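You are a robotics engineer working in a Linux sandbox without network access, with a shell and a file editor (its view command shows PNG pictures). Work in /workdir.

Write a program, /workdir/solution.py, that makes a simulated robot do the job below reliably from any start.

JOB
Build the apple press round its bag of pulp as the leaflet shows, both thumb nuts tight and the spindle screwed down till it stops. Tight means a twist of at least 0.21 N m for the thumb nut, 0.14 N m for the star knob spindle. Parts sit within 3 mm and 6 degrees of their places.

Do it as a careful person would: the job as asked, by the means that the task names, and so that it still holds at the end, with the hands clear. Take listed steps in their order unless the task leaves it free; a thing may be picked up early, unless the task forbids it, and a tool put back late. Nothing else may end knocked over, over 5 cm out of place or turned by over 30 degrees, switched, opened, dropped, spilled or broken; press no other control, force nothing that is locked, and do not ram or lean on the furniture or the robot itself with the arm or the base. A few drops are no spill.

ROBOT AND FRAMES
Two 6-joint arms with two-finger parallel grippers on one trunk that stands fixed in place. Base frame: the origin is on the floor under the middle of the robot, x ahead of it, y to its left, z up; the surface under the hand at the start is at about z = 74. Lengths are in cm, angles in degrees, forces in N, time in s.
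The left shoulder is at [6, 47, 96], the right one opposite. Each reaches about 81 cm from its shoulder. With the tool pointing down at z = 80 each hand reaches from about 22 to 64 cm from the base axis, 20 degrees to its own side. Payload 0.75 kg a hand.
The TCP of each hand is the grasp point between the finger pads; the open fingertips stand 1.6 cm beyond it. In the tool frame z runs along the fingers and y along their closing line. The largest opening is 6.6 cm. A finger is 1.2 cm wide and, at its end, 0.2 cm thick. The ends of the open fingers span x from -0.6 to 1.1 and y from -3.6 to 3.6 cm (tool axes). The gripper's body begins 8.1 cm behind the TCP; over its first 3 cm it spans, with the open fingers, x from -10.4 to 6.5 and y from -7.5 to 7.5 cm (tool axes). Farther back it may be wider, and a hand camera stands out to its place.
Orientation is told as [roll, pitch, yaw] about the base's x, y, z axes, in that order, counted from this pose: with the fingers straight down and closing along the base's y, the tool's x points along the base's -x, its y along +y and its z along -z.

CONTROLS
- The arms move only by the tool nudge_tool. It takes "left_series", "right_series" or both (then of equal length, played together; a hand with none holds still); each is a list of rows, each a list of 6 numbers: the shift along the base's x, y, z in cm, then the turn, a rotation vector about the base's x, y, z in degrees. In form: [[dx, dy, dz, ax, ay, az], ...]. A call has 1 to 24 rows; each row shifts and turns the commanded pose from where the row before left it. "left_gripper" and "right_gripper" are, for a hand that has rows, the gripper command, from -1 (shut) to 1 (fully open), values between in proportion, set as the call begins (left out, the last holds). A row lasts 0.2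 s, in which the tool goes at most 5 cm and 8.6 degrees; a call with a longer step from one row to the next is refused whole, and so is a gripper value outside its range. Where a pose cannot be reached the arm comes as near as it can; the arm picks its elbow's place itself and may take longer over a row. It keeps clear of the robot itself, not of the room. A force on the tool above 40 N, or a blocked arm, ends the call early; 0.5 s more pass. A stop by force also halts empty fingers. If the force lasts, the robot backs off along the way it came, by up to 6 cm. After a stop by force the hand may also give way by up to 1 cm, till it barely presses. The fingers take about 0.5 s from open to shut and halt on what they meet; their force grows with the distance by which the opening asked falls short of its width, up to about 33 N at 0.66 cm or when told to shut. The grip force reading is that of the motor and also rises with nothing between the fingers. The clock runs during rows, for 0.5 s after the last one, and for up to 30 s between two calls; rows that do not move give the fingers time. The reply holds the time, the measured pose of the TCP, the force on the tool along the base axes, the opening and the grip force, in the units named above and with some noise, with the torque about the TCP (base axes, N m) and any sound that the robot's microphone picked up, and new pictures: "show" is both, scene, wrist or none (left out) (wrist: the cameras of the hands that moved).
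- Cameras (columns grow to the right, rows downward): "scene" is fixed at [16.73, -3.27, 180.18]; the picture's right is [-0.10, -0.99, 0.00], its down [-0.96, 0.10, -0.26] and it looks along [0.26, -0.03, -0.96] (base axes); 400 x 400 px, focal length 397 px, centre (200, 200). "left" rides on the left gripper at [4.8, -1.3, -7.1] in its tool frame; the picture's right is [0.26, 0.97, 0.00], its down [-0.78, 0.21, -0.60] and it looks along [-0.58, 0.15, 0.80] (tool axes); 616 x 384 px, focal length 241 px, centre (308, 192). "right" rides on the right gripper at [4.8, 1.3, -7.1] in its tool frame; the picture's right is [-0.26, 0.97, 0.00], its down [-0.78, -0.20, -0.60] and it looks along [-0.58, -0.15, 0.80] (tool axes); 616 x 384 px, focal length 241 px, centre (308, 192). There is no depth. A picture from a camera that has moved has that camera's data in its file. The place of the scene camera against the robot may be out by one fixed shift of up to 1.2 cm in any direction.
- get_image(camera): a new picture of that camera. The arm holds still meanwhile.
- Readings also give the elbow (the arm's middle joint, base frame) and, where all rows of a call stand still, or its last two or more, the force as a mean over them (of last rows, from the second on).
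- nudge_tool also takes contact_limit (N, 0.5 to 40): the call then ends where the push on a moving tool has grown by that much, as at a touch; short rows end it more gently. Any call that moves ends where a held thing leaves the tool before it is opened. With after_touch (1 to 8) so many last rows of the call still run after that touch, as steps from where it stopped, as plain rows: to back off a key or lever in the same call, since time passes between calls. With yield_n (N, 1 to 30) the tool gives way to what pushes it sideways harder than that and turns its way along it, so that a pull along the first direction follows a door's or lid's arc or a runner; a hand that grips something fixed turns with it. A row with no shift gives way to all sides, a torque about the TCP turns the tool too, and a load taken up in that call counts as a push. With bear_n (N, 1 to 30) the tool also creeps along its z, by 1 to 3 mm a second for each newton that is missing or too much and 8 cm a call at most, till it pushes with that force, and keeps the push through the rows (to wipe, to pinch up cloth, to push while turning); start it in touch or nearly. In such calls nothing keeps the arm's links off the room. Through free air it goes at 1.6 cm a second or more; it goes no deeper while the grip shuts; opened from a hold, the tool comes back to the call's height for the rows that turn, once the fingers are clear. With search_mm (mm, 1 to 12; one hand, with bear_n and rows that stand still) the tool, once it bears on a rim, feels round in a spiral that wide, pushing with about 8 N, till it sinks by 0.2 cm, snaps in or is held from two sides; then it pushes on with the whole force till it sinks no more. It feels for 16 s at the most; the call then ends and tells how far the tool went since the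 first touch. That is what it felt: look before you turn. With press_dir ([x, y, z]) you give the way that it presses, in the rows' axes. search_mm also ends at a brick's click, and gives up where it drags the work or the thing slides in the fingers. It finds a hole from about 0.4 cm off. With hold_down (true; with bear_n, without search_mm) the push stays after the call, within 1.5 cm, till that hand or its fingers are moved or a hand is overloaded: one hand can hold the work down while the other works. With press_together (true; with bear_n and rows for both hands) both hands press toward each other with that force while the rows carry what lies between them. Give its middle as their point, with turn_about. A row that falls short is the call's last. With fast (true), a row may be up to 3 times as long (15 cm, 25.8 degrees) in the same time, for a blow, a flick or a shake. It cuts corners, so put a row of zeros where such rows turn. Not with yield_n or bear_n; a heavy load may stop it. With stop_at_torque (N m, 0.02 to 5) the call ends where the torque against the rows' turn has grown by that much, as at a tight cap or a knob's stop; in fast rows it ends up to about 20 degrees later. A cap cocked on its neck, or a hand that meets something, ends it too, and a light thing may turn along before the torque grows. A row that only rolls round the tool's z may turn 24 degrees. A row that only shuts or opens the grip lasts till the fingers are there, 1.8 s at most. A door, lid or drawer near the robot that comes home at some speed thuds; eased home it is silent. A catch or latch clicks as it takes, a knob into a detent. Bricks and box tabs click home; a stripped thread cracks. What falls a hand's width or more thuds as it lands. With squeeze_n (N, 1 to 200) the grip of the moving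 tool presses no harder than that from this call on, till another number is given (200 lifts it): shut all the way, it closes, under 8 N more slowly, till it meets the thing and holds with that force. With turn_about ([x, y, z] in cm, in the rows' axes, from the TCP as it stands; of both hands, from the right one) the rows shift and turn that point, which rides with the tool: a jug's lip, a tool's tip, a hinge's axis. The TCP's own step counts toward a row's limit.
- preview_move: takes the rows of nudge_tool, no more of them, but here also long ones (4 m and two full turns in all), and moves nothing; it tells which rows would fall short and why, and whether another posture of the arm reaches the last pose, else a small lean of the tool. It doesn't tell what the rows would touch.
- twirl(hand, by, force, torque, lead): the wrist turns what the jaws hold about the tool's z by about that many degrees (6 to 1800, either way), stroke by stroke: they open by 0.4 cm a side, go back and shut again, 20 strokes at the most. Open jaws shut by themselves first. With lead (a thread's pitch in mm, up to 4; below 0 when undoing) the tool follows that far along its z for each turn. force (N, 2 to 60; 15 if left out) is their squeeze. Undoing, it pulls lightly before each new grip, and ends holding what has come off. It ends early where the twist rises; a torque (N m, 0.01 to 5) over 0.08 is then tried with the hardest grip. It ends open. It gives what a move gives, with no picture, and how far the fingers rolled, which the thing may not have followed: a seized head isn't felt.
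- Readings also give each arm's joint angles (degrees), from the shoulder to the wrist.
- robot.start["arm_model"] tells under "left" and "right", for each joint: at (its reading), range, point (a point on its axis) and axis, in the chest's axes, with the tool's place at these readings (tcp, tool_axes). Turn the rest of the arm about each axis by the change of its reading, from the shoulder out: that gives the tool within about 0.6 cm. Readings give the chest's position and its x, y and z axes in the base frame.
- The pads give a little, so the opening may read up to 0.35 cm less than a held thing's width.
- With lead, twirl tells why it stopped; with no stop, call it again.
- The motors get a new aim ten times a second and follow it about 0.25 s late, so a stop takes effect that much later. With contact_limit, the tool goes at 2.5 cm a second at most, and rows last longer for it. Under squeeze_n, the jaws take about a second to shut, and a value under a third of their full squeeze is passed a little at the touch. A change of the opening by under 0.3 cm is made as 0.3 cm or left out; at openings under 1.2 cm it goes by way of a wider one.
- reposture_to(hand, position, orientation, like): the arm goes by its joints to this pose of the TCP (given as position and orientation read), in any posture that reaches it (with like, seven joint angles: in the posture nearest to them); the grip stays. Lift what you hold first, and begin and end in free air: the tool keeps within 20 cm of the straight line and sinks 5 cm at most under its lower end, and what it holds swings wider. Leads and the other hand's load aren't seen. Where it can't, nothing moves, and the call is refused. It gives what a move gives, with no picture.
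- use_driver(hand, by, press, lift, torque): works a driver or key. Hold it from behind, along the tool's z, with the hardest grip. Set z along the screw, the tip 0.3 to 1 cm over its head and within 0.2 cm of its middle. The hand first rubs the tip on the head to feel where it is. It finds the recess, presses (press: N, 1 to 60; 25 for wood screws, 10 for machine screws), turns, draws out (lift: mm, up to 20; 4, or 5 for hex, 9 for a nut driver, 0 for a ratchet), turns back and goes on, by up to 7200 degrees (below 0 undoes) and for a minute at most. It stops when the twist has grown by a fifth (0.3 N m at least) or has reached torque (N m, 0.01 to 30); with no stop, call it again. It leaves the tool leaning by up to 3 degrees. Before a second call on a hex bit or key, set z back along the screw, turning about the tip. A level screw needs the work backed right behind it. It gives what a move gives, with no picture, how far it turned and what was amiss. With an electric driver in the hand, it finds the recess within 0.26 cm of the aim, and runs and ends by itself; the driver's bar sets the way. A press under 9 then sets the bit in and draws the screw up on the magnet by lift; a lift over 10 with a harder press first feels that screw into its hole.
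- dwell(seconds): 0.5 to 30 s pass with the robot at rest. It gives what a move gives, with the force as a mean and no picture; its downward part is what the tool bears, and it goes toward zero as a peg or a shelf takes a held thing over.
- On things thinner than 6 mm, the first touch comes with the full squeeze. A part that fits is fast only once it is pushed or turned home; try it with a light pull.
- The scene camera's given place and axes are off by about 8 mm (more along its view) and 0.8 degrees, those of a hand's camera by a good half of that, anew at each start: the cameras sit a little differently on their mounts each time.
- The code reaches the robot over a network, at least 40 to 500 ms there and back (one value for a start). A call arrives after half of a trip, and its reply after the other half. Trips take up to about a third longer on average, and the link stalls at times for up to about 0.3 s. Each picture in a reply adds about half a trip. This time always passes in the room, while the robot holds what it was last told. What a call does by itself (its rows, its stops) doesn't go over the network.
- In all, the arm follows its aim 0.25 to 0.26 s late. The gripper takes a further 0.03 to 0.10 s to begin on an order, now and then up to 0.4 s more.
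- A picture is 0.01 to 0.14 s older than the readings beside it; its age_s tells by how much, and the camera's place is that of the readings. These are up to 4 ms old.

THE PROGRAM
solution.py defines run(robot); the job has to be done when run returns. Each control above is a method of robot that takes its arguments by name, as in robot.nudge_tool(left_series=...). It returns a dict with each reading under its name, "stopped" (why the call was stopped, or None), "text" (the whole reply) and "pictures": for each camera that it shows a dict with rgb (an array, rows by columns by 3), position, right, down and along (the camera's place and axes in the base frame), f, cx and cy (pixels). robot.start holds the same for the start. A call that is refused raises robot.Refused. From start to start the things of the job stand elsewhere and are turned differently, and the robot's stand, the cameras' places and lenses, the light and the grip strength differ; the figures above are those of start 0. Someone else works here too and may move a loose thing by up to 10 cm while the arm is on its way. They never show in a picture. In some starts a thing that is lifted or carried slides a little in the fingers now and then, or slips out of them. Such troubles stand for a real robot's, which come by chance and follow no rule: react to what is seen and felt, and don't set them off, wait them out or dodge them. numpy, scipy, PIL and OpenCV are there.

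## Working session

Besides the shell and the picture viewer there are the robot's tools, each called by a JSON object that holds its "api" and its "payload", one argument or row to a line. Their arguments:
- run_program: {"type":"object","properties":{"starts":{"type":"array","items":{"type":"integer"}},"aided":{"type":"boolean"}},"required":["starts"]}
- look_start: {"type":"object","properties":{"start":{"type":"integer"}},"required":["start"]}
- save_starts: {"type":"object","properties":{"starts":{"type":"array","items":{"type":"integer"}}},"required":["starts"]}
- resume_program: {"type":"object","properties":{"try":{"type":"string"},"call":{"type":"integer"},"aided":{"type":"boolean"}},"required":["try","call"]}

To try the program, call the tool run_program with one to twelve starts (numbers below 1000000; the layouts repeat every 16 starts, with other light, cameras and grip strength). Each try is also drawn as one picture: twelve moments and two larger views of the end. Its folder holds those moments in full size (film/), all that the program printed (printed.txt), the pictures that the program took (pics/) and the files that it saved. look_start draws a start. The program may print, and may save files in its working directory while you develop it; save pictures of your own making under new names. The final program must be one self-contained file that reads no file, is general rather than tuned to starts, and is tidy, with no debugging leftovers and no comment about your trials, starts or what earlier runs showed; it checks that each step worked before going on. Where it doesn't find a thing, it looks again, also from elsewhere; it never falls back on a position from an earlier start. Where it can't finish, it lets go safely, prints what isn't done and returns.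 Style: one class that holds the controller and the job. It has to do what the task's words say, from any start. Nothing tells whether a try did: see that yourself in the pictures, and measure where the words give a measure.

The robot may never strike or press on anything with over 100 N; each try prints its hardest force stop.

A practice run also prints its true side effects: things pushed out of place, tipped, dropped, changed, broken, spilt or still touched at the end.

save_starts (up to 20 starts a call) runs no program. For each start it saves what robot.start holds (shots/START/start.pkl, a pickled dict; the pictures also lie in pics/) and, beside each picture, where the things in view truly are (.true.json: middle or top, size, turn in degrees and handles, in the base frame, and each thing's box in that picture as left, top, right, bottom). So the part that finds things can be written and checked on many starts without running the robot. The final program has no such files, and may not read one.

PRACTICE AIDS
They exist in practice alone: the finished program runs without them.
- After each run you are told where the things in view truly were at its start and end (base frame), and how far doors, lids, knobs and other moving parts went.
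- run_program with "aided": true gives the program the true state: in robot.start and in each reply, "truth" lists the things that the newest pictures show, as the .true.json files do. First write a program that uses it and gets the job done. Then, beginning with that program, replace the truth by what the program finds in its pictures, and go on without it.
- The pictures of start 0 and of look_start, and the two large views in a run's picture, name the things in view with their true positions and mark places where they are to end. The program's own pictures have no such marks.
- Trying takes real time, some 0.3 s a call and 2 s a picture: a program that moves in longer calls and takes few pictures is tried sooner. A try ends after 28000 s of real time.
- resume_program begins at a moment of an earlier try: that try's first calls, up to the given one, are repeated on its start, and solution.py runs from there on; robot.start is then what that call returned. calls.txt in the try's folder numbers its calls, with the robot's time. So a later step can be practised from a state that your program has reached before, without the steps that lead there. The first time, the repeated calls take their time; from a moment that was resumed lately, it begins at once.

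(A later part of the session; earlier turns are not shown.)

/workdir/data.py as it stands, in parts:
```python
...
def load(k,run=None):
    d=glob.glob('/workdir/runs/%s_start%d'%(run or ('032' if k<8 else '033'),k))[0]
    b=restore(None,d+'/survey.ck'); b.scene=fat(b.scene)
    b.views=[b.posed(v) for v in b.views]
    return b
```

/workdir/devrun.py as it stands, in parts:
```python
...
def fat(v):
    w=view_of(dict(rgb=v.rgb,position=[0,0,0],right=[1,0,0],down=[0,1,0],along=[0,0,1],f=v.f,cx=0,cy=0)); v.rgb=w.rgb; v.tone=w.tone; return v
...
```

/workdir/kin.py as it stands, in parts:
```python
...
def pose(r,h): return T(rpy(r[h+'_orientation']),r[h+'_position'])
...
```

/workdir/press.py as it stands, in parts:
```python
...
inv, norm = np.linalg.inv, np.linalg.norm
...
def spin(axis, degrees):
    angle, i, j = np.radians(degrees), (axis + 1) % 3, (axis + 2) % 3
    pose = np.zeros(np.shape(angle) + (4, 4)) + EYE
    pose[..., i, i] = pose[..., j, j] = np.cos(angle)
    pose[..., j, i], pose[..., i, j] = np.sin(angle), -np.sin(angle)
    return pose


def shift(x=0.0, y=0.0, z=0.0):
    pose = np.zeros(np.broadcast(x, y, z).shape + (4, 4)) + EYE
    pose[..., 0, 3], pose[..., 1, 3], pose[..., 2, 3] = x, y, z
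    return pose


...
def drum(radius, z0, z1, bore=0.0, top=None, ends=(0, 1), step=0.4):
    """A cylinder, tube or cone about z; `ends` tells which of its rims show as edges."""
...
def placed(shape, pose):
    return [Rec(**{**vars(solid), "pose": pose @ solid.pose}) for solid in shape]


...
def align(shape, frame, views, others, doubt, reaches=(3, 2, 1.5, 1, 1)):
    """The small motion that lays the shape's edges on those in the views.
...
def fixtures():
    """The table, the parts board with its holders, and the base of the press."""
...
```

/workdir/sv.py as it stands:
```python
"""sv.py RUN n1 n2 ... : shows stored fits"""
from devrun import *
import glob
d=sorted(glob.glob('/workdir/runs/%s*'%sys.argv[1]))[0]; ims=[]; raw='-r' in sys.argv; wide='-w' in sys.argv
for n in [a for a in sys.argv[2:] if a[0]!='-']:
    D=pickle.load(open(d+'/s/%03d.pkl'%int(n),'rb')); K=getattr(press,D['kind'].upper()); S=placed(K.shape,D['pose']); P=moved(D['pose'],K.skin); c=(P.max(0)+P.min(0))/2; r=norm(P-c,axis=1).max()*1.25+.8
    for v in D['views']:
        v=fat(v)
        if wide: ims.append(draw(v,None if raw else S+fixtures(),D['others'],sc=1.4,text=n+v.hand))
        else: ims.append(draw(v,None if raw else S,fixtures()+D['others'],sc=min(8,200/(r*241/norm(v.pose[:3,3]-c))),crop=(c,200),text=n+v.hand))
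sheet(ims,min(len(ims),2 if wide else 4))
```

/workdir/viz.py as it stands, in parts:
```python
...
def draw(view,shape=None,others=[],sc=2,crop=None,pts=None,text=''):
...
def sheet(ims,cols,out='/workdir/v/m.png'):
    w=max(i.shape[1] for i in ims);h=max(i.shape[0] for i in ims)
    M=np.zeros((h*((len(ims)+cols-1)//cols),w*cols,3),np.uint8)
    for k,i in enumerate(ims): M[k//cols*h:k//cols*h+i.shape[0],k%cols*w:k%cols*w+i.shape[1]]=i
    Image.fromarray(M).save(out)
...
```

```bash
cd /workdir && cat > t25.py <<'E'
from devrun import *
import glob
sets=[]
for k in 1,2,4,10:
    for f in sorted(glob.glob('runs/035_start%d/s/*.pkl'%k)):
        n=int(f[-7:-4])
        if n>120:
            D=pickle.load(open(f,'rb'))
            if D['kind']=='spindle': sets.append((k,n,D))
keep={1:(130,131,132),2:(135,136,137,141,142,143),4:(126,127),10:(124,125)}
print([(k,n,round(float(D['pose'][2,3]),1),len(D['views'])) for k,n,D in sets][:60])
pickle.dump([(k,n,D) for k,n,D in sets if n in keep[k]],open('v/sp.pkl','wb'))
E
python t25.py; cat > t26.py <<'E'
from devrun import *
def star(lobe=.8,at=1.66,core=2.02,z0=5.95,z1=7.3,shaft=.5,hub=1.06,zh=5.02,top=7.38):
    S=[drum(shaft,0,zh,ends=[0],step=.25),drum(hub,zh,z0,ends=[0]),drum(core,z0-.06,top,step=0)]
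    for a in range(0,360,60): S+=placed([drum(lobe,z0,z1,step=.3)],spin(Z,a)@shift(at))
    return S
def best(S,D,rng=range(0,60,10)):
    oth=fixtures()+D['others']; P=D['pose']
    fits=[(align(placed(S,P@spin(Z,a)),P@spin(Z,a)@shift(z=6),D['views'],oth,[.2]*3+[2,2,8],(3,2,1.5,1,1)),P@spin(Z,a)) for a in rng]
    f,p=max(fits,key=lambda x:x[0].share); return f,f.change@p
if __name__=='__main__':
    ims=[]
    for k,n,D in pickle.load(open('v/sp.pkl','rb')):
        D['views']=[fat(v) for v in D['views']]; S=star(); f,p=best(S,D); print(k,n,round(f.share,2),f.count,(p-D['pose'])[:3,3])
        if (k,n) in ((1,130),(2,142),(2,143),(4,126),(10,125)):
          for v in D['views']:
            c=(p@shift(z=5))[:3,3]; ims.append(draw(v,placed(S,p),D['others'],sc=min(8,200/(3.8*241/norm(v.pose[:3,3]-c))),crop=(c,200),text='%d %d'%(k,n)))
    sheet(ims,4)
E
export OMP_NUM_THREADS=1 OPENBLAS_NUM_THREADS=1; python t26.py
```

```text
[(1, 130, 3.0, 1), (1, 131, 17.6, 2), (1, 132, 16.6, 2), (1, 133, 16.6, 2), (1, 134, 16.7, 2), (2, 135, 2.2, 1), (2, 136, 17.3, 2), (2, 137, 16.7, 2), (2, 138, 16.0, 2), (2, 139, 15.7, 2), (2, 140, 15.2, 2), (2, 141, 14.8, 2), (2, 142, 14.8, 2), (2, 143, 14.8, 1), (4, 126, 2.4, 1), (4, 127, 17.4, 2), (4, 128, 16.8, 2), (4, 129, 16.8, 2), (4, 130, 2.3, 1), (4, 131, 1.4, 2), (4, 132, 0.5, 2), (4, 133, 1.2, 2), (4, 134, 1.9, 2), (4, 135, 3.3, 2), (4, 136, 2.9, 2), (4, 137, 2.2, 2), (4, 138, 3.1, 2), (10, 124, 3.2, 1), (10, 125, 17.3, 2), (10, 126, 16.8, 2), (10, 127, 16.8, 2), (10, 128, 3.1, 1), (10, 129, 17.4, 2), (10, 130, 2.8, 2), (10, 131, 2.8, 2), (10, 132, 1.8, 1), (10, 133, 17.3, 2), (10, 134, 2.9, 2), (10, 135, 2.9, 2), (10, 136, 3.1, 1), (10, 137, 1.3, 1), (10, 138, 0.4, 1), (10, 139, 3.1, 2), (10, 140, 1.4, 1), (10, 141, 3.1, 1), (10, 142,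 2.9, 2), (10, 143, 3.3, 2), (10, 144, 3.1, 2), (10, 145, 1.6, 2), (10, 146, 3.2, 1), (10, 147, 3.1, 1), (10, 148, 1.3, 1), (10, 149, 3.1, 1), (10, 150, 1.4, 1), (10, 151, 3.0, 1), (10, 152, 3.2, 1), (10, 153, 3.3, 2), (10, 154, 1.7, 2), (10, 155, 3.3, 2), (10, 156, 3.2, 2)]
1 130 0.52 120 [-0.06  0.02 -0.03]
1 131 0.53 180 [0.11 0.12 0.04]
1 132 0.53 169 [0.13 0.13 0.03]
2 135 0.6 110 [ 0.06  0.04 -0.15]
2 136 0.57 210 [0.09 0.15 0.01]
2 137 0.58 200 [0.07 0.18 0.01]
2 141 0.57 170 [0.11 0.17 0.01]
2 142 0.59 187 [-0.02  0.11  0.01]
2 143 0.55 96 [-0.01 -0.02  0.04]
4 126 0.63 109 [ 0.04  0.12 -0.44]
4 127 0.55 216 [-0.03  0.15  0.01]
10 124 0.61 111 [-0.01  0.1  -0.29]
10 125 0.55 221 [ 0.01 -0.   -0.03]
```

View /workdir/v/m.png

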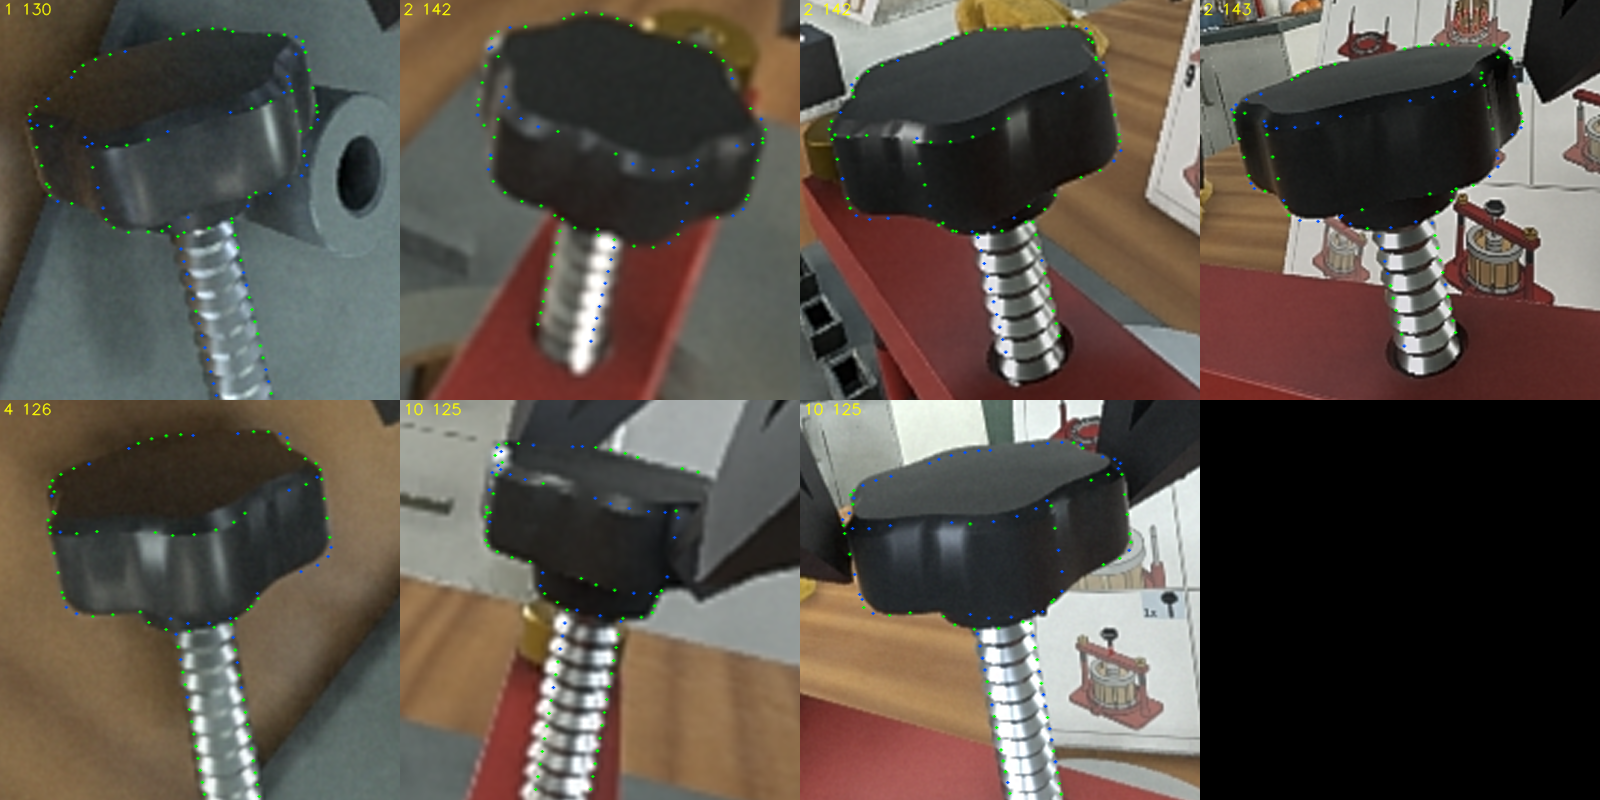

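```bash
cd /workdir && python sv.py 035_start10 127 129 133
```

```text
(no output)
```

View /workdir/v/m.png

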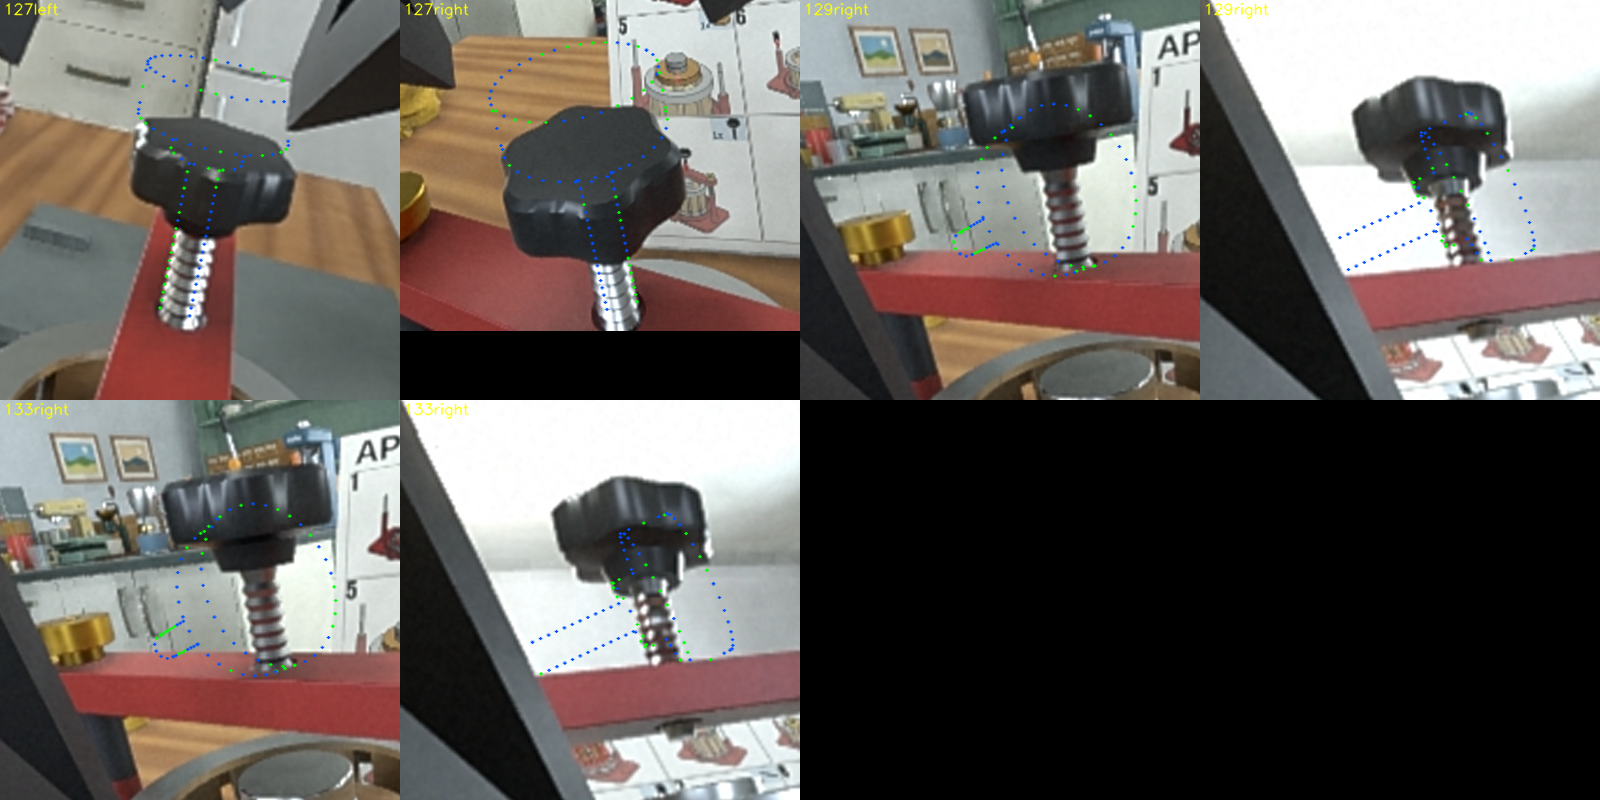

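```bash
cd /workdir && for k in 1 2 4 10; do echo == $k; grep -E "^stroke|^ARC|^Z|left the" runs/035_start$k/log.txt | grep -B1 -A1 -E "torque|left the" | grep -v "^--" | sed 's/stopped in row//; s/the torque grew.*//; s/; the comm.*//' | cut -c1-130; done
```

```text
== 1
stroke [ 0.09 -0.01  0.02] w 2.74 2.74 turned 126 tw -0.10 0.09 [-4.1  1.7 -1.1] [-0.03 -0.03 -0.07] None
stroke [ 0.07 -0.01 -0.13] w 2.81 2.81 turned 54 tw -0.07 -0.08 [-2.4  3.8 -2.5] [-0.15  0.01  0.17]  10 (left hand): 
Z 18 [ 0.02  9.82 16.85]
stroke [ 0.03  0.07 -0.13] w 2.74 2.74 turned 5 tw -0.06 -0.43 [-5.3  7.4 -0.8] [-0.04  0.06  0.25]  3 (left hand): 
Z 19 [-0.02  9.82 16.92]
stroke [ 0.03 -0.07 -0.19] w 2.81 2.74 turned 126 tw 0.00 0.25 [ -6.8 -10.8  -0.3] [-0.05  0.09  0.14] None
stroke [0.01 0.06 0.1 ] w 2.85 2.74 turned 56 tw 0.06 -0.05 [-4.6 -3.2  0.3] [-0.25 -0.13 -0.03]  11 (right hand): 
Z 18 [ 0.02 -9.81 16.85]
stroke [0.03 0.04 0.06] w 2.81 2.74 turned 14 tw -0.09 -0.08 [-8.4 -7.   0.5] [ 0.01 -0.52 -0.03]  5 (right hand): 
Z 19 [-0.02 -9.82 16.9 ]
== 2
Z 24 [-0.05  9.78 16.89]
stroke [ 0.02  0.08 -0.01] w 2.88 2.72 turned 16 tw -0.13 -0.31 [-1.5  4.3 -2.6] [-0.14  0.03 -0.01]  4 (left hand): 
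Z 25 [-0.04  9.8  16.89]
stroke [ 0.1  -0.04  0.1 ] w 2.88 2.76 turned 21 tw 0.11 -0.02 [0.9 1.6 0.2] [ 0.19 -0.05 -0.04]  6 (left hand): 
Z 26 [-0.03  9.82 16.88]
stroke [ 0.05  0.03 -0.18] w 2.84 2.82 turned 125 tw 0.06 0.15 [-4.4 -4.9  0. ] [0.05 0.   0.13] None
stroke [-0.04  0.05 -0.1 ] w 2.90 2.72 turned 67 tw -0.01 -0.49 [-1.7 -0.4 -0.3] [-0.09 -0.16  0.07]  13 (right hand): 
Z 18 [-0.01 -9.79 16.88]
  ! 1290 nudge_tool  19 (right hand): the held thing left the tool
TROUBLE the right arm stopped short:  19 (right hand): the held thing left the tool
ARC right 126 11 18.00000000035271
Z 0 [-0.02 -9.8  16.86]
stroke [-0.06 -0.   -0.  ] w 2.92 2.76 turned 29 tw 0.01 -0.04 [-6.2 -3.6  0.9] [-0.03 -0.38 -0.  ]  7 (right hand): 
Z 1 [-0.04 -9.81 16.92]
stroke [ 0.02 -0.1  -0.01] w 2.92 2.72 turned 29 tw -0.04 -0.25 [-7.6 -3.9  0.4] [ 0.   -0.61 -0.02]  7 (right hand): 
Z 2 [-0.05 -9.82 16.92]
== 4
Z 18 [-0.02  9.78 16.91]
stroke [ 0.11 -0.03 -0.08] w 2.88 2.77 turned 90 tw 0.16 -0.09 [ 3.2 -0.6  4.2] [-0.06  0.03 -0.08]  16 (left hand): 
Z 19 [ 0.    9.79 16.89]
stroke [0.06 0.05 0.27] w 2.77 2.85 turned 120 tw 0.11 0.26 [-10.9   6.2   1.3] [-0.02  0.27  0.  ] None
stroke [ 0.05  0.03 -0.05] w 2.77 2.83 turned 3 tw -0.03 -0.06 [-2.9  5.8 -2.3] [-0.09 -0.03 -0.13]  3 (left hand): 
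Z 21 [ 0.01  9.8  16.87]
stroke [ 0.07 -0.03 -0.13] w 2.77 2.82 turned 3 tw 0.04 -0.12 [-3.   6.7 -2.8] [-0.15 -0.04  0.13]  3 (left hand): 
Z 22 [ 0.01  9.78 16.86]
stroke [ 0.06 -0.01 -0.09] w 2.85 2.71 turned 125 tw -0.03 0.19 [-8.1 -9.  -0.5] [-0.07  0.09  0.03] None
stroke [-0.05 -0.02  0.14] w 2.85 2.77 turned 58 tw -0.02 -0.00 [-2.8 -2.1  1.1] [-0.17 -0.14 -0.1 ]  11 (right hand): 
Z 18 [ 0.   -9.8  16.84]
stroke [0.06 0.05 0.08] w 2.83 2.77 turned 15 tw -0.06 -0.11 [-8.3 -6.2  0. ] [-0.   -0.46 -0.11]  5 (right hand): 
Z 19 [-0.02 -9.8  16.9 ]
== 10
stroke [ 0.11 -0.03  0.1 ] w 2.77 2.72 turned 126 tw 0.03 0.18 [-9.9  3.9  0.5] [ 0.05  0.16 -0.08] None
stroke [ 0.05 -0.03 -0.03] w 2.83 2.74 turned 79 tw -0.08 -0.12 [ 1.9 -1.   2.7] [0.   0.13 0.15]  15 (left hand): 
Z 17 [ 0.02  9.8  16.88]
stroke [ 0.05 -0.03  0.08] w 2.87 2.75 turned 41 tw 0.01 -0.02 [-2.5  4.   0.2] [-0.54  0.17 -0.11]  9 (left hand): 
Z 18 [ 0.02  9.8  16.86]
stroke [-0.02 -0.    0.19] w 2.93 2.93 turned 126 tw 0.06 0.10 [-7.8 -8.3  0.3] [ 0.06 -0.06  0.06] None
stroke [0.06 0.08 0.06] w 2.87 2.72 turned 103 tw -0.01 -0.37 [2.1 2.6 1.6] [-0.08 -0.   -0.15]  18 (right hand): 
Z 18 [ 0.05 -9.79 16.85]
stroke [ 0.06 -0.01  0.08] w 2.87 2.75 turned 18 tw 0.01 -0.11 [-8.3 -5.8 -0.1] [-0.23 -0.53 -0.08]  5 (right hand): 
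Z 19 [ 0.02 -9.79 16.89]
```

```bash
cd /workdir; wc -l src/*.py; cat build.sh; cat solution.py; cat devrun.py
```

```text
  284 src/a_geom.py
  153 src/b_vision.py
   92 src/c_arm.py
  145 src/d_kit.py
  413 src/e_ctl.py
  147 src/f_find.py
  146 src/g_fine.py
  190 src/h_hand.py
   85 src/i_screw.py
   22 src/j_job.py
 1677 total
#!/bin/bash
cd /workdir && cat src/[a-z]_*.py > press.py
import sys; sys.path.insert(0,'/workdir')
from devrun import *
class B(PressBuilder):
    def deliver(self,plan):
        if not (plan.target.thread is SPINDLE_THREAD): return PressBuilder.deliver(self,plan)
        hand,arm=plan.hand,self.arms[plan.hand]; foot=arm.grip[:3,3]
        self.travel(hand, self.joints_for(hand, self.carrying(plan, plan.target.rise)))
        self.watch(hand, arm.held)
        self.steer(hand, self.carrying(plan, 1.4), arm.grip[:3, 3], 0.2); self.measure_grip(hand)
        self.steer(hand, self.carrying(plan, 1.1), arm.grip[:3, 3]); h=1.1
        checkpoint(self,'sp_above')
        for nxt in (0.2,-0.2,-0.6,-1.0,-1.4):
            short=self.glide(hand,self.carrying(plan,nxt),.3,self.carrying(plan,h),arm.grip[:3,3]); h=nxt
            self.measure_grip(hand); P=self.pose_of(arm.held); log('SPZ',16.2+nxt,short,P[:3,3],P[:3,2],arm.force)
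            if P[2,3]>16.2+nxt+.35: break
        plan.goal=plan.goal.copy(); plan.goal[2,3]=P[2,3]; plan.target.pose=shift(z=P[2,3])
@guard
def run(robot):
    b=B(Proxy(robot)); t=time.time()
    b.wake(); b.find_press(); b.take_stock(b.survey()); checkpoint(b,'stock')
    for k,(part,target) in enumerate(b.steps()):
        log('STEP',k,part.kind.name,round(time.time()-t))
        b.install(part,target)
        if k>=9: checkpoint(b,'step%d'%k)
    for h in SIDE: b.travel(h,b.rest(h))
    checkpoint(b,'done')
"""Development harness: logging, picture store, checkpoints."""
import pickle, time, sys, os, traceback
from viz import *
import press
def log(*a):
    with open('log.txt','a') as f: print(*a,file=f)
def slim(v): return Rec(**{**vars(v),'rgb':v.rgb.astype(np.uint8),'tone':None,'maps':{}})
def fat(v):
    w=view_of(dict(rgb=v.rgb,position=[0,0,0],right=[1,0,0],down=[0,1,0],along=[0,0,1],f=v.f,cx=0,cy=0)); v.rgb=w.rgb; v.tone=w.tone; return v
COUNT=[0,0]
def show(b,views,part,pose=None):
    pose=b.pose_of(part) if pose is None else pose; COUNT[1]+=1
    os.makedirs('s',exist_ok=True)
    pickle.dump(dict(views=[slim(v) for v in views],kind=part.kind.name,pose=pose,others=b.things(part)[len(b.fixed):],tools={h:b.tool(h) for h in b.arms}),open('s/%03d.pkl'%COUNT[1],'wb'))
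    log('  [s%d call %d]'%(COUNT[1],COUNT[0]))
press.log=log; press.show=show
class Proxy:
    def __init__(s,robot,base=0): s.r=robot; s.start=robot.start; s.Refused=robot.Refused; COUNT[0]=base; s.last=None
    def __getattr__(s,name):
        f=getattr(s.r,name)
        def g(**k):
            COUNT[0]+=1; r=f(**k); s.last=r if 'clock' in r else s.last
            odd={k2:v for k2,v in r.items() if k2 not in KNOWN and not k2.startswith(('left_','right_','left joints allow','right joints allow'))}
            if r.get('stopped') or odd: log('  !',COUNT[0],name,r.get('stopped'),odd)
            return r
        return g
KNOWN={'stopped','text','clock','chest position','chest axes','pictures','arm_model','truth','taken'}
def checkpoint(b,name):
    st={k:v for k,v in vars(b).items() if k!='robot'}
    st['parts']=[Rec(**{**vars(p),'kind':p.kind.name}) for p in b.parts]
    st['arms']={h:Rec(**{**vars(a),'held':None if a.held is None else [p is a.held for p in b.parts].index(True)}) for h,a in b.arms.items()}
    if 'views' in st: st['views']=[slim(v) for v in st['views']]
    pickle.dump((COUNT[0],st),open(name+'.ck','wb')); log('CHECKPOINT',name,COUNT[0],'cpu',round(time.process_time()),'clock',b.robot.last['clock'])
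def restore(robot,path,cls=None):
    n,st=pickle.load(open(path,'rb')); b=(cls or PressBuilder).__new__(cls or PressBuilder); vars(b).update(st); b.fixed=fixtures()+placed(TRUNK,b.base)+(b.fixed[-1:] if len(b.parts)>15 else [])
    for p in b.parts: p.kind=getattr(press,p.kind.upper())
    for a in b.arms.values(): a.held=None if a.held is None else b.parts[a.held]
    if 'views' in st: b.views=[fat(v) for v in b.views]
    if robot: b.robot=Proxy(robot,n); b.note_reply(robot.start)
    return b
def guard(f):
    def run(robot):
        t=time.time()
        try: f(robot)
        except Exception: log(traceback.format_exc()[-1500:])
        log('END calls',COUNT[0],'wall',round(time.time()-t),'cpu',round(time.process_time()))
    return run
def ps(p):
    if p is None: return 'none'
    z=p.hold.pose[:3,2]
    return '%s w%.2f h%.2f t%d cost %.1f drop %.2f %s->%s'%(p.hand,p.hold.width,p.hold.pose[2,3],angle_between(z,np.array([0,0,-1.])),p.cost,p.drop,p.start[:3,3].round(1),p.goal[:3,3].round(1))
press.ps=ps
def rec(*a):
    with open('rec.pkl','ab') as f: pickle.dump(a,f)
def recs(d):
    out=[]
    with open(d+'/rec.pkl','rb') as f:
        while True:
            try: out.append(pickle.load(f))
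            except EOFError: return out
press.rec=rec
```

```bash
cd /workdir; cat src/a_geom.py src/b_vision.py
```

```text
"""Builds the apple press round its bag of pulp.

Lengths are in cm and angles in degrees. Poses are 4 x 4 matrices in the press frame: its origin
is on the table top under the middle of the press, z is up and the spout points along -x.
"""
from itertools import islice
from types import SimpleNamespace as Rec

import cv2
import numpy as np
from scipy.spatial.distance import cdist
from scipy.spatial.transform import Rotation

X, Y, Z = 0, 1, 2
EYE = np.eye(4)
inv, norm = np.linalg.inv, np.linalg.norm


# ---------------------------------------------------------------- rigid motions

def spin(axis, degrees):
    angle, i, j = np.radians(degrees), (axis + 1) % 3, (axis + 2) % 3
    pose = np.zeros(np.shape(angle) + (4, 4)) + EYE
    pose[..., i, i] = pose[..., j, j] = np.cos(angle)
    pose[..., j, i], pose[..., i, j] = np.sin(angle), -np.sin(angle)
    return pose


def shift(x=0.0, y=0.0, z=0.0):
    pose = np.zeros(np.broadcast(x, y, z).shape + (4, 4)) + EYE
    pose[..., 0, 3], pose[..., 1, 3], pose[..., 2, 3] = x, y, z
    return pose


def motion(six):
    """The pose with this shift and rotation vector."""
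    six = np.array(six, float)
    pose = shift(six[..., 0], six[..., 1], six[..., 2])
    pose[..., :3, :3] = Rotation.from_rotvec(six[..., 3:], degrees=True).as_matrix()
    return pose


def six_of(pose):
    turn = Rotation.from_matrix(pose[..., :3, :3]).as_rotvec(degrees=True)
    return np.concatenate([pose[..., :3, 3], turn], -1)


def step_between(start, end):
    """Shift and rotation vector from one pose to another, along the outer axes."""
    turn = six_of(end @ inv(start))[..., 3:]
    return np.concatenate([end[..., :3, 3] - start[..., :3, 3], turn], -1)


def stepped(pose, six):
    """The pose shifted, and turned about its own origin, along the outer axes."""
    out = motion(six) @ pose
    out[..., :3, 3] = pose[..., :3, 3] + np.asarray(six)[..., :3]
    return out


def moved(pose, points):
    return points @ pose[..., :3, :3].swapaxes(-1, -2) + pose[..., None, :3, 3]


def grid(*axes):
    return np.stack(np.meshgrid(*axes, indexing="ij"), -1).reshape(-1, len(axes)).astype(float)


def span(half, step):
    """Evenly spaced values from -half to half, zero among them."""
    count = int(round(half / step))
    return np.arange(-count, count + 1) * step


def unit(vectors):
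    return vectors / (norm(vectors, axis=-1, keepdims=True) + 1e-12)


def angle_between(a, b):
    return np.degrees(np.arccos(np.clip((unit(a) * unit(b)).sum(-1), -1, 1)))


def pointing(heading, tilt):
    """Tool orientation: the fingers lean from straight down toward `heading`, camera below."""
    return spin(Z, heading) @ spin(Y, 180.0 - np.asarray(tilt))


# ---------------------------------------------------------------- solids
# A shape is a list of solids. The same solids give the edges that the cameras look for, hide
# what lies behind them and keep the arms clear.

def along(a, b, step):
    """Points on the line from a to b, and its direction at each."""
    a, b = np.array(a, float), np.array(b, float)
    count = max(1, int(norm(b - a) / step))
    part = (np.arange(count)[:, None] + 0.5) / count
    return np.hstack([a + (b - a) * part, np.tile(unit(b - a), (count, 1))])


def ring(radius, z, step):
    count = max(10, int(2 * np.pi * radius / step))
    angle = 2 * np.pi * (np.arange(count) + 0.5) / count
    cos, sin = np.cos(angle), np.sin(angle)
    return np.c_[radius * cos, radius * sin, z + 0 * cos, -sin, cos, 0 * cos]


def wires(lines, step=0.5):
    """Edges without a body."""
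    edges = np.vstack([along(a, b, step) for a, b in lines])
    return Rec(kind="wires", pose=EYE, edges=edges)


def rim(radius, z, y=0.0, step=0.4):
    """A round edge without a body."""
    return Rec(kind="wires", pose=shift(y=y), edges=ring(radius, z, step))


def slab(z0, low, z1, high=None, step=0.5):
    """A box or wedge with the sections (x0, x1, y0, y1) at z0 and z1. Step 0: no edges."""
    low = np.array(low, float)
    high = low if high is None else np.array(high, float)
    corners = np.array([[s[i], s[j], z] for s, z in ((low, z0), (high, z1))
                        for i, j in ((0, 2), (1, 2), (1, 3), (0, 3))])
    planes = np.zeros((6, 4))
    for k, lean in enumerate((high - low) / (z1 - z0)):
        planes[k, [k // 2, 2, 3]] = np.array([1, -lean, lean * z0 - low[k]]) / np.hypot(1, lean)
    planes[4:, 2:] = [[1, -z0], [1, -z1]]
    planes[::2] *= -1
    pairs = [pair for k in range(4) for pair in
             ((k, (k + 1) % 4), (k + 4, (k + 1) % 4 + 4), (k, k + 4))] if step else []
    edges = [along(corners[a], corners[b], step) for a, b in pairs]
    middle = corners.mean(0)
    return Rec(kind="slab", pose=EYE, planes=planes, corners=corners, middle=middle, step=step,
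               size=norm(corners - middle, axis=1).max(),
               edges=np.vstack(edges + [np.zeros((0, 6))]))


def box(dx, dy, z0, z1, x=0.0, y=0.0, step=0.5):
    return slab(z0, (x - dx / 2, x + dx / 2, y - dy / 2, y + dy / 2), z1, step=step)


def drum(radius, z0, z1, bore=0.0, top=None, ends=(0, 1), step=0.4):
    """A cylinder, tube or cone about z; `ends` tells which of its rims show as edges."""
    radii = (radius, radius if top is None else top)
    rims = [ring(r, (z0, z1)[end], step) for end in ends if step for r in (radii[end], bore) if r]
    corners = grid(*[(-max(radii), max(radii))] * 2, (z0, z1))
    return Rec(kind="drum", pose=EYE, radii=radii, bore=bore, z0=z0, z1=z1, corners=corners,
               middle=corners.mean(0), size=np.hypot(max(radii), (z1 - z0) / 2), step=step,
               smooth=False,
               edges=np.vstack(rims + [np.zeros((0, 6))]))


def lathe(profile, step=0.5):
    """A smooth body of revolution from (radius, z) pairs; only its contour shows as an edge."""
    shape = [drum(r0, z0, z1, top=r1, ends=(0,), step=step)
             for (r0, z0), (r1, z1) in zip(profile, profile[1:])]
    for solid in shape:
        solid.smooth = True
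    return shape


def placed(shape, pose):
    return [Rec(**{**vars(solid), "pose": pose @ solid.pose}) for solid in shape]


def skin(shape, step):
    """Points all over the surface of a shape."""
    def spread(length):
        return np.linspace(0, 1, int(np.ceil(length / step)) + 1)

    out = []
    for solid in shape:
        if solid.kind == "slab":
            c = solid.corners
            u, v, w = grid(*[spread(max(norm(c[k] - c[0]), norm(c[6] - c[m])))
                             for k, m in ((1, 7), (3, 5), (4, 2))]).T[..., None]
            outer = ((u % 1 == 0) | (v % 1 == 0) | (w % 1 == 0))[:, 0]
            low, high = [a + (b - a) * u + (d - a) * v for a, b, _, d in (c[:4], c[4:])]
            out.append(moved(solid.pose, (low + (high - low) * w)[outer]))
        elif solid.kind == "drum":
            for part in spread(solid.z1 - solid.z0):
                outer = np.interp(part, (0, 1), solid.radii)
                inner = solid.bore if part % 1 == 0 else outer
                for radius in inner + (outer - inner) * spread(outer - inner):
                    points = ring(radius, solid.z0 + part * (solid.z1 - solid.z0), step)[:, :3]
                    out.append(moved(solid.pose, points))
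    return np.vstack(out)


def distance(shape, points, cap):
    """How far each point is from the shape (negative inside), up to `cap`."""
    out = np.full(len(points), float(cap))
    low, high = points.min(0) - cap, points.max(0) + cap
    columns = points.T.copy()
    for solid in shape:
        if solid.kind == "wires":
            continue
        corners = moved(solid.pose, solid.corners)
        first, last = corners.min(0), corners.max(0)
        if (first > high).any() or (last < low).any():
            continue
        near = np.flatnonzero((columns[Z] < last[Z] + cap) & (abs(
            columns[Y] - (first[Y] + last[Y]) / 2) < (last[Y] - first[Y]) / 2 + cap))
        near = near[(columns[X, near] > first[X] - cap) & (columns[X, near] < last[X] + cap)]
        if not len(near):
            continue
        local = (points[near] - solid.pose[:3, 3]) @ solid.pose[:3, :3]
        if solid.kind == "slab":
            over = solid.planes[:, :3] @ local.T + solid.planes[:, 3:]
            over = np.maximum(over[::2], over[1::2])
        else:
            radial, z = np.hypot(local[:, 0], local[:, 1]), local[:, 2]
            side = radial - np.interp(z, (solid.z0, solid.z1), solid.radii)
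            side = np.maximum(side, solid.bore - radial) if solid.bore else side
            over = np.array([side, np.maximum(solid.z0 - z, z - solid.z1)])
        gap = norm(np.maximum(over, 0), axis=0) + np.minimum(over.max(0), 0)
        out[near] = np.minimum(out[near], gap)
    return out


def hidden(shape, eye, points, shrink=0.04):
    """Which points the shape hides from the eye."""
    out = np.zeros(len(points), bool)
    solids = [solid for solid in shape if solid.kind != "wires"]
    if not solids or not len(points):
        return out
    rays = points - eye
    middles = np.array([s.pose[:3, :3] @ s.middle + s.pose[:3, 3] for s in solids]) - eye
    sizes = np.array([s.size for s in solids])[:, None]
    ahead = middles @ unit(rays).T
    close = ((middles ** 2).sum(1)[:, None] - ahead ** 2 < sizes ** 2) & (
        ahead - sizes < norm(rays, axis=1))
    for k in np.flatnonzero(close.any(1)):
        solid, which = solids[k], np.flatnonzero(close[k] & ~out)
        start = (eye - solid.pose[:3, 3]) @ solid.pose[:3, :3]
        out[which] = crosses(solid, start, rays[which] @ solid.pose[:3, :3], shrink)
    return out


def crosses(solid, start, rays, shrink):
    """Whether the stretches from `start` to `start + rays` pass through the solid."""
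    with np.errstate(all="ignore"):
        if solid.kind == "slab":
            rate = solid.planes[:, :3] @ rays.T
            at = -(solid.planes[:, :3] @ start + solid.planes[:, 3] + shrink)[:, None] / rate
            return np.where(rate < 0, at, 0).max(0) < np.where(rate >= 0, at, 1).min(0).clip(None, 1)

        def within(radius):
            a, b = (rays[:, :2] ** 2).sum(1), rays[:, :2] @ start[:2]
            root = np.sqrt(b * b - a * (start[:2] @ start[:2] - radius ** 2))
            return (-b - root) / a, (-b + root) / a

        caps = (np.array([[solid.z0 + shrink], [solid.z1 - shrink]]) - start[2]) / rays[:, 2]
        enter, leave = within(min(solid.radii) - shrink)
        enter = np.maximum(enter, caps.min(0)).clip(0, None)
        leave = np.minimum(leave, caps.max(0)).clip(None, 1)
        if not solid.bore:
            return enter < leave
        first, last = within(solid.bore + shrink)
        return (enter < leave) & ~((first < enter) & (leave < last))


def outline(shape, eye):
    """Points and directions of all edges of a shape, with the flanks of round solids."""
    out, faced = [], None
    for solid in shape:
        edges = [solid.edges]
        if solid.kind == "drum" and solid.step:
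            x, y, z = (eye - solid.pose[:3, 3]) @ solid.pose[:3, :3]
            (r0, r1), z0, z1 = solid.radii, solid.z0, solid.z1
            level = r0 + (r1 - r0) * (z - z0) / (z1 - z0)
            if solid.smooth:
                facing = solid.edges[:, :2] @ (x, y) / r0
                below = np.full(len(facing), z < z0) if faced is None else facing > faced
                edges, faced = [solid.edges[below != (facing > level)]], level
            cos = level / (np.hypot(x, y) + 1e-9)
            for side in (-1, 1) if abs(cos) < 1 else ():
                angle = np.arctan2(y, x) + side * np.arccos(cos)
                u, v = np.cos(angle), np.sin(angle)
                edges.append(along((r0 * u, r0 * v, z0), (r1 * u, r1 * v, z1), solid.step))
        edges = np.vstack(edges)
        out.append(np.hstack([moved(solid.pose, edges[:, :3]), edges[:, 3:] @ solid.pose[:3, :3].T]))
    return np.vstack(out)


# ---------------------------------------------------------------- pictures

def view_of(picture):
    """A picture with its camera's pose (as read, in the base frame)."""
    pose = shift(*picture["position"])
    u, _, v = np.linalg.svd(np.c_[picture["right"], picture["down"], picture["along"]])
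    pose[:3, :3] = u @ v
    rgb = np.asarray(picture["rgb"]).astype(np.float32)
    return Rec(rgb=rgb, tone=16 * np.sqrt(cv2.GaussianBlur(rgb, (0, 0), 0.6) + 4), pose=pose,
               f=picture["f"], centre=np.array([picture["cx"], picture["cy"]]) - 0.5,
               robot=[], maps={})


def project(view, points):
    local = (points - view.pose[:3, 3]) @ view.pose[:3, :3]
    return local[..., :2] / local[..., 2:].clip(1e-3, None) * view.f + view.centre


def in_frame(view, pixels, margin=3):
    size = np.array(view.rgb.shape[1::-1])
    return ((pixels > margin) & (pixels < size - 1 - margin)).all(-1)


def sample(image, pixels):
    """The image's values at a 2-D array of pixel places."""
    return cv2.remap(image, pixels.astype(np.float32), None, cv2.INTER_LINEAR,
                     borderMode=cv2.BORDER_REPLICATE)


def tint_at(view, points):
    """Brightness, red over green and green over blue, as logarithms, at a 2-D array of points."""
    return np.log(sample(view.rgb, project(view, points)) + 8) @ [[1 / 3, 1, 0], [1 / 3, -1, 1], [1 / 3, 0, -1]]


def likeness(kind, tints, ground):
    """How likely these tints show this sort of part and not the ground, in light or in shade."""
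    own = np.exp(-0.5 * (((tints - kind.tint[0]) / kind.tint[1]) ** 2).sum(-1))
    bare = np.exp(-0.5 * (((tints - ground + (0.1, 0, 0)) / (0.22, 0.05, 0.06)) ** 2).sum(-1))
    return own / (own + 3 * bare + 0.1)


def in_sight(view, points, others):
    """Which points the view shows, clear of the other things and of the robot."""
    eye = view.pose[:3, 3]
    seen = in_frame(view, project(view, points))
    seen[seen] = ~hidden(view.robot, eye, points[seen], -0.06)
    seen[seen] = ~hidden(others, eye, points[seen])
    return seen


def seen_edges(view, shape, others):
    edges = outline(shape, view.pose[:3, 3])
    edges = edges[in_sight(view, edges[:, :3], shape + others)]
    return edges[angle_between(edges[:, 3:], edges[:, :3] - view.pose[:3, 3]) % 172 > 8]


def edge_normals(view, edges):
    pixels = project(view, edges[:, :3])
    tangent = unit(project(view, edges[:, :3] + 0.01 * edges[:, 3:]) - pixels)
    return pixels, tangent[:, ::-1] * (-1, 1)


def nearest_edge(view, pixels, normals, reach):
    """Offset (px) along each normal to the likeliest edge in the picture, and its contrast."""
    offsets = span(2.5 * reach + 1.5, 0.5)
    line = pixels[:, None] + offsets[:, None] * normals[:, None]
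    aside = 1.2 * normals[:, None, ::-1] * (1, -1)
    colour = sum(sample(view.tone, line + k * aside) for k in (-1, 0, 1)) / 3
    slope = norm(colour[:, 2:] - colour[:, :-2], axis=2)
    before, here, after = slope[:, :-2], slope[:, 1:-1], slope[:, 2:]
    offsets = offsets[2:-2] + 0.25 * (before - after) / np.minimum(before - 2 * here + after, -1e-6)
    contrast = np.where((here > before) & (here >= after) & (here > 3), here, 0)
    offsets = np.where(contrast > 0, offsets, 0)
    best = (np.sqrt(contrast) * np.exp(-0.35 * (offsets / reach) ** 2)).argmax(1)
    return offsets[np.arange(len(best)), best], contrast[np.arange(len(best)), best]


def align(shape, frame, views, others, doubt, reaches=(3, 2, 1.5, 1, 1)):
    """The small motion that lays the shape's edges on those in the views.

    `doubt` is how far the shape may be off, along and about the axes of `frame`. The result
    also tells the share of edges that were met and how firmly the pictures fix the motion.
    """
    prior = np.diag(1.0 / np.square(doubt))
    six, start, sets = np.zeros(6), EYE, []
    for k, reach in enumerate([*reaches, reaches[-1]]):
        now = frame @ motion(six)
        if k in (0, len(reaches) - 2):
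            start = now
            sets = [seen_edges(v, placed(shape, now @ inv(frame)), others) for v in views]
        carry = now @ inv(start)
        firmness, pull, met = np.zeros((6, 6)), np.zeros(6), [np.zeros(0)]
        for view, edges in zip(views, sets):
            if not len(edges):
                continue
            edges = np.hstack([moved(carry, edges[:, :3]), edges[:, 3:] @ carry[:3, :3].T])
            pixels, normals = edge_normals(view, edges)
            offset, contrast = nearest_edge(view, pixels, normals, reach)
            depth = (edges[:, :3] - view.pose[:3, 3]) @ view.pose[:3, 2]
            inward = -(normals * (pixels - view.centre)).sum(1)
            rate = np.c_[view.f * normals, inward] / depth[:, None] @ view.pose[:3, :3].T
            lever = np.cross(edges[:, :3] - now[:3, 3], rate) * np.pi / 180
            rows = np.hstack([rate @ now[:3, :3], lever @ now[:3, :3]])
            weight = np.clip(contrast / 15, 0, 1) / (1 + (offset / (0.6 * reach)) ** 2) / reach
            firmness += rows.T @ (rows * weight[:, None])
            pull += rows.T @ (weight * offset)
            met.append(np.clip(contrast / 8, 0, 1) * np.exp(-0.5 * (offset / 0.8) ** 2))
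        if k < len(reaches):
            six = six_of(motion(six) @ motion(np.linalg.solve(firmness + prior, pull - prior @ six)))
    met = np.concatenate(met)
    return Rec(change=now @ inv(frame), six=six, firmness=firmness, count=len(met),
               share=met.sum() / (len(met) + 5))


def edge_maps(view, blur):
    """How strong an edge runs near each pixel, for eight directions of its normal."""
    if blur not in view.maps:
        smooth = cv2.GaussianBlur(view.tone, (0, 0), 0.7)
        dx, dy = [cv2.Sobel(smooth, -1, *order, scale=1 / 8) for order in ((1, 0), (0, 1))]
        xx, xy, yy = (dx * dx).sum(2), (dx * dy).sum(2), (dy * dy).sum(2)
        lead, strength = np.arctan2(2 * xy, xx - yy), np.sqrt(xx + yy)
        strength = np.clip((strength - 2) / 8, 0, 1)
        maps = []
        for k in range(8):
            one = strength * np.clip(np.cos(lead - k * np.pi / 4), 0, 1) ** 4
            one = cv2.GaussianBlur(one.astype(np.float32), (0, 0), blur)
            maps.append(np.pad(one - cv2.blur(one, (12 * blur + 1,) * 2), 1))
        view.maps[blur] = np.array(maps, np.float16)
    return view.maps[blur]


def search(shape, poses, shifts, views, others, blur=1, keep=3, most=150):
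    """The best few of these poses, each tried with all these shifts, by the edges in the views."""
    found = []
    for pose in poses:
        score, count = np.zeros(len(shifts)), 20
        for view in views:
            edges = seen_edges(view, placed(shape, pose), others)
            edges = edges[::len(edges) // most + 1]
            normals = edge_normals(view, edges)[1]
            way = np.round(np.arctan2(normals[:, 1], normals[:, 0]) * 8 / np.pi).astype(int) % 8
            maps = edge_maps(view, blur)
            pixels = project(view, edges[:, :3] + shifts[:, None]) + 1.5
            column, row = [pixels[..., k].clip(0, maps.shape[2 - k] - 1).astype(int) for k in (0, 1)]
            score += maps[way, row, column].sum(1, dtype=float)
            count += len(edges)
        for _ in range(2):
            best = score.argmax()
            found.append((score[best] / count, shift(*shifts[best]) @ pose))
            score[norm(shifts - shifts[best], axis=1) < 0.6] = -np.inf
    return [pose for _, pose in sorted(found, key=lambda pair: -pair[0])[:keep]]
```

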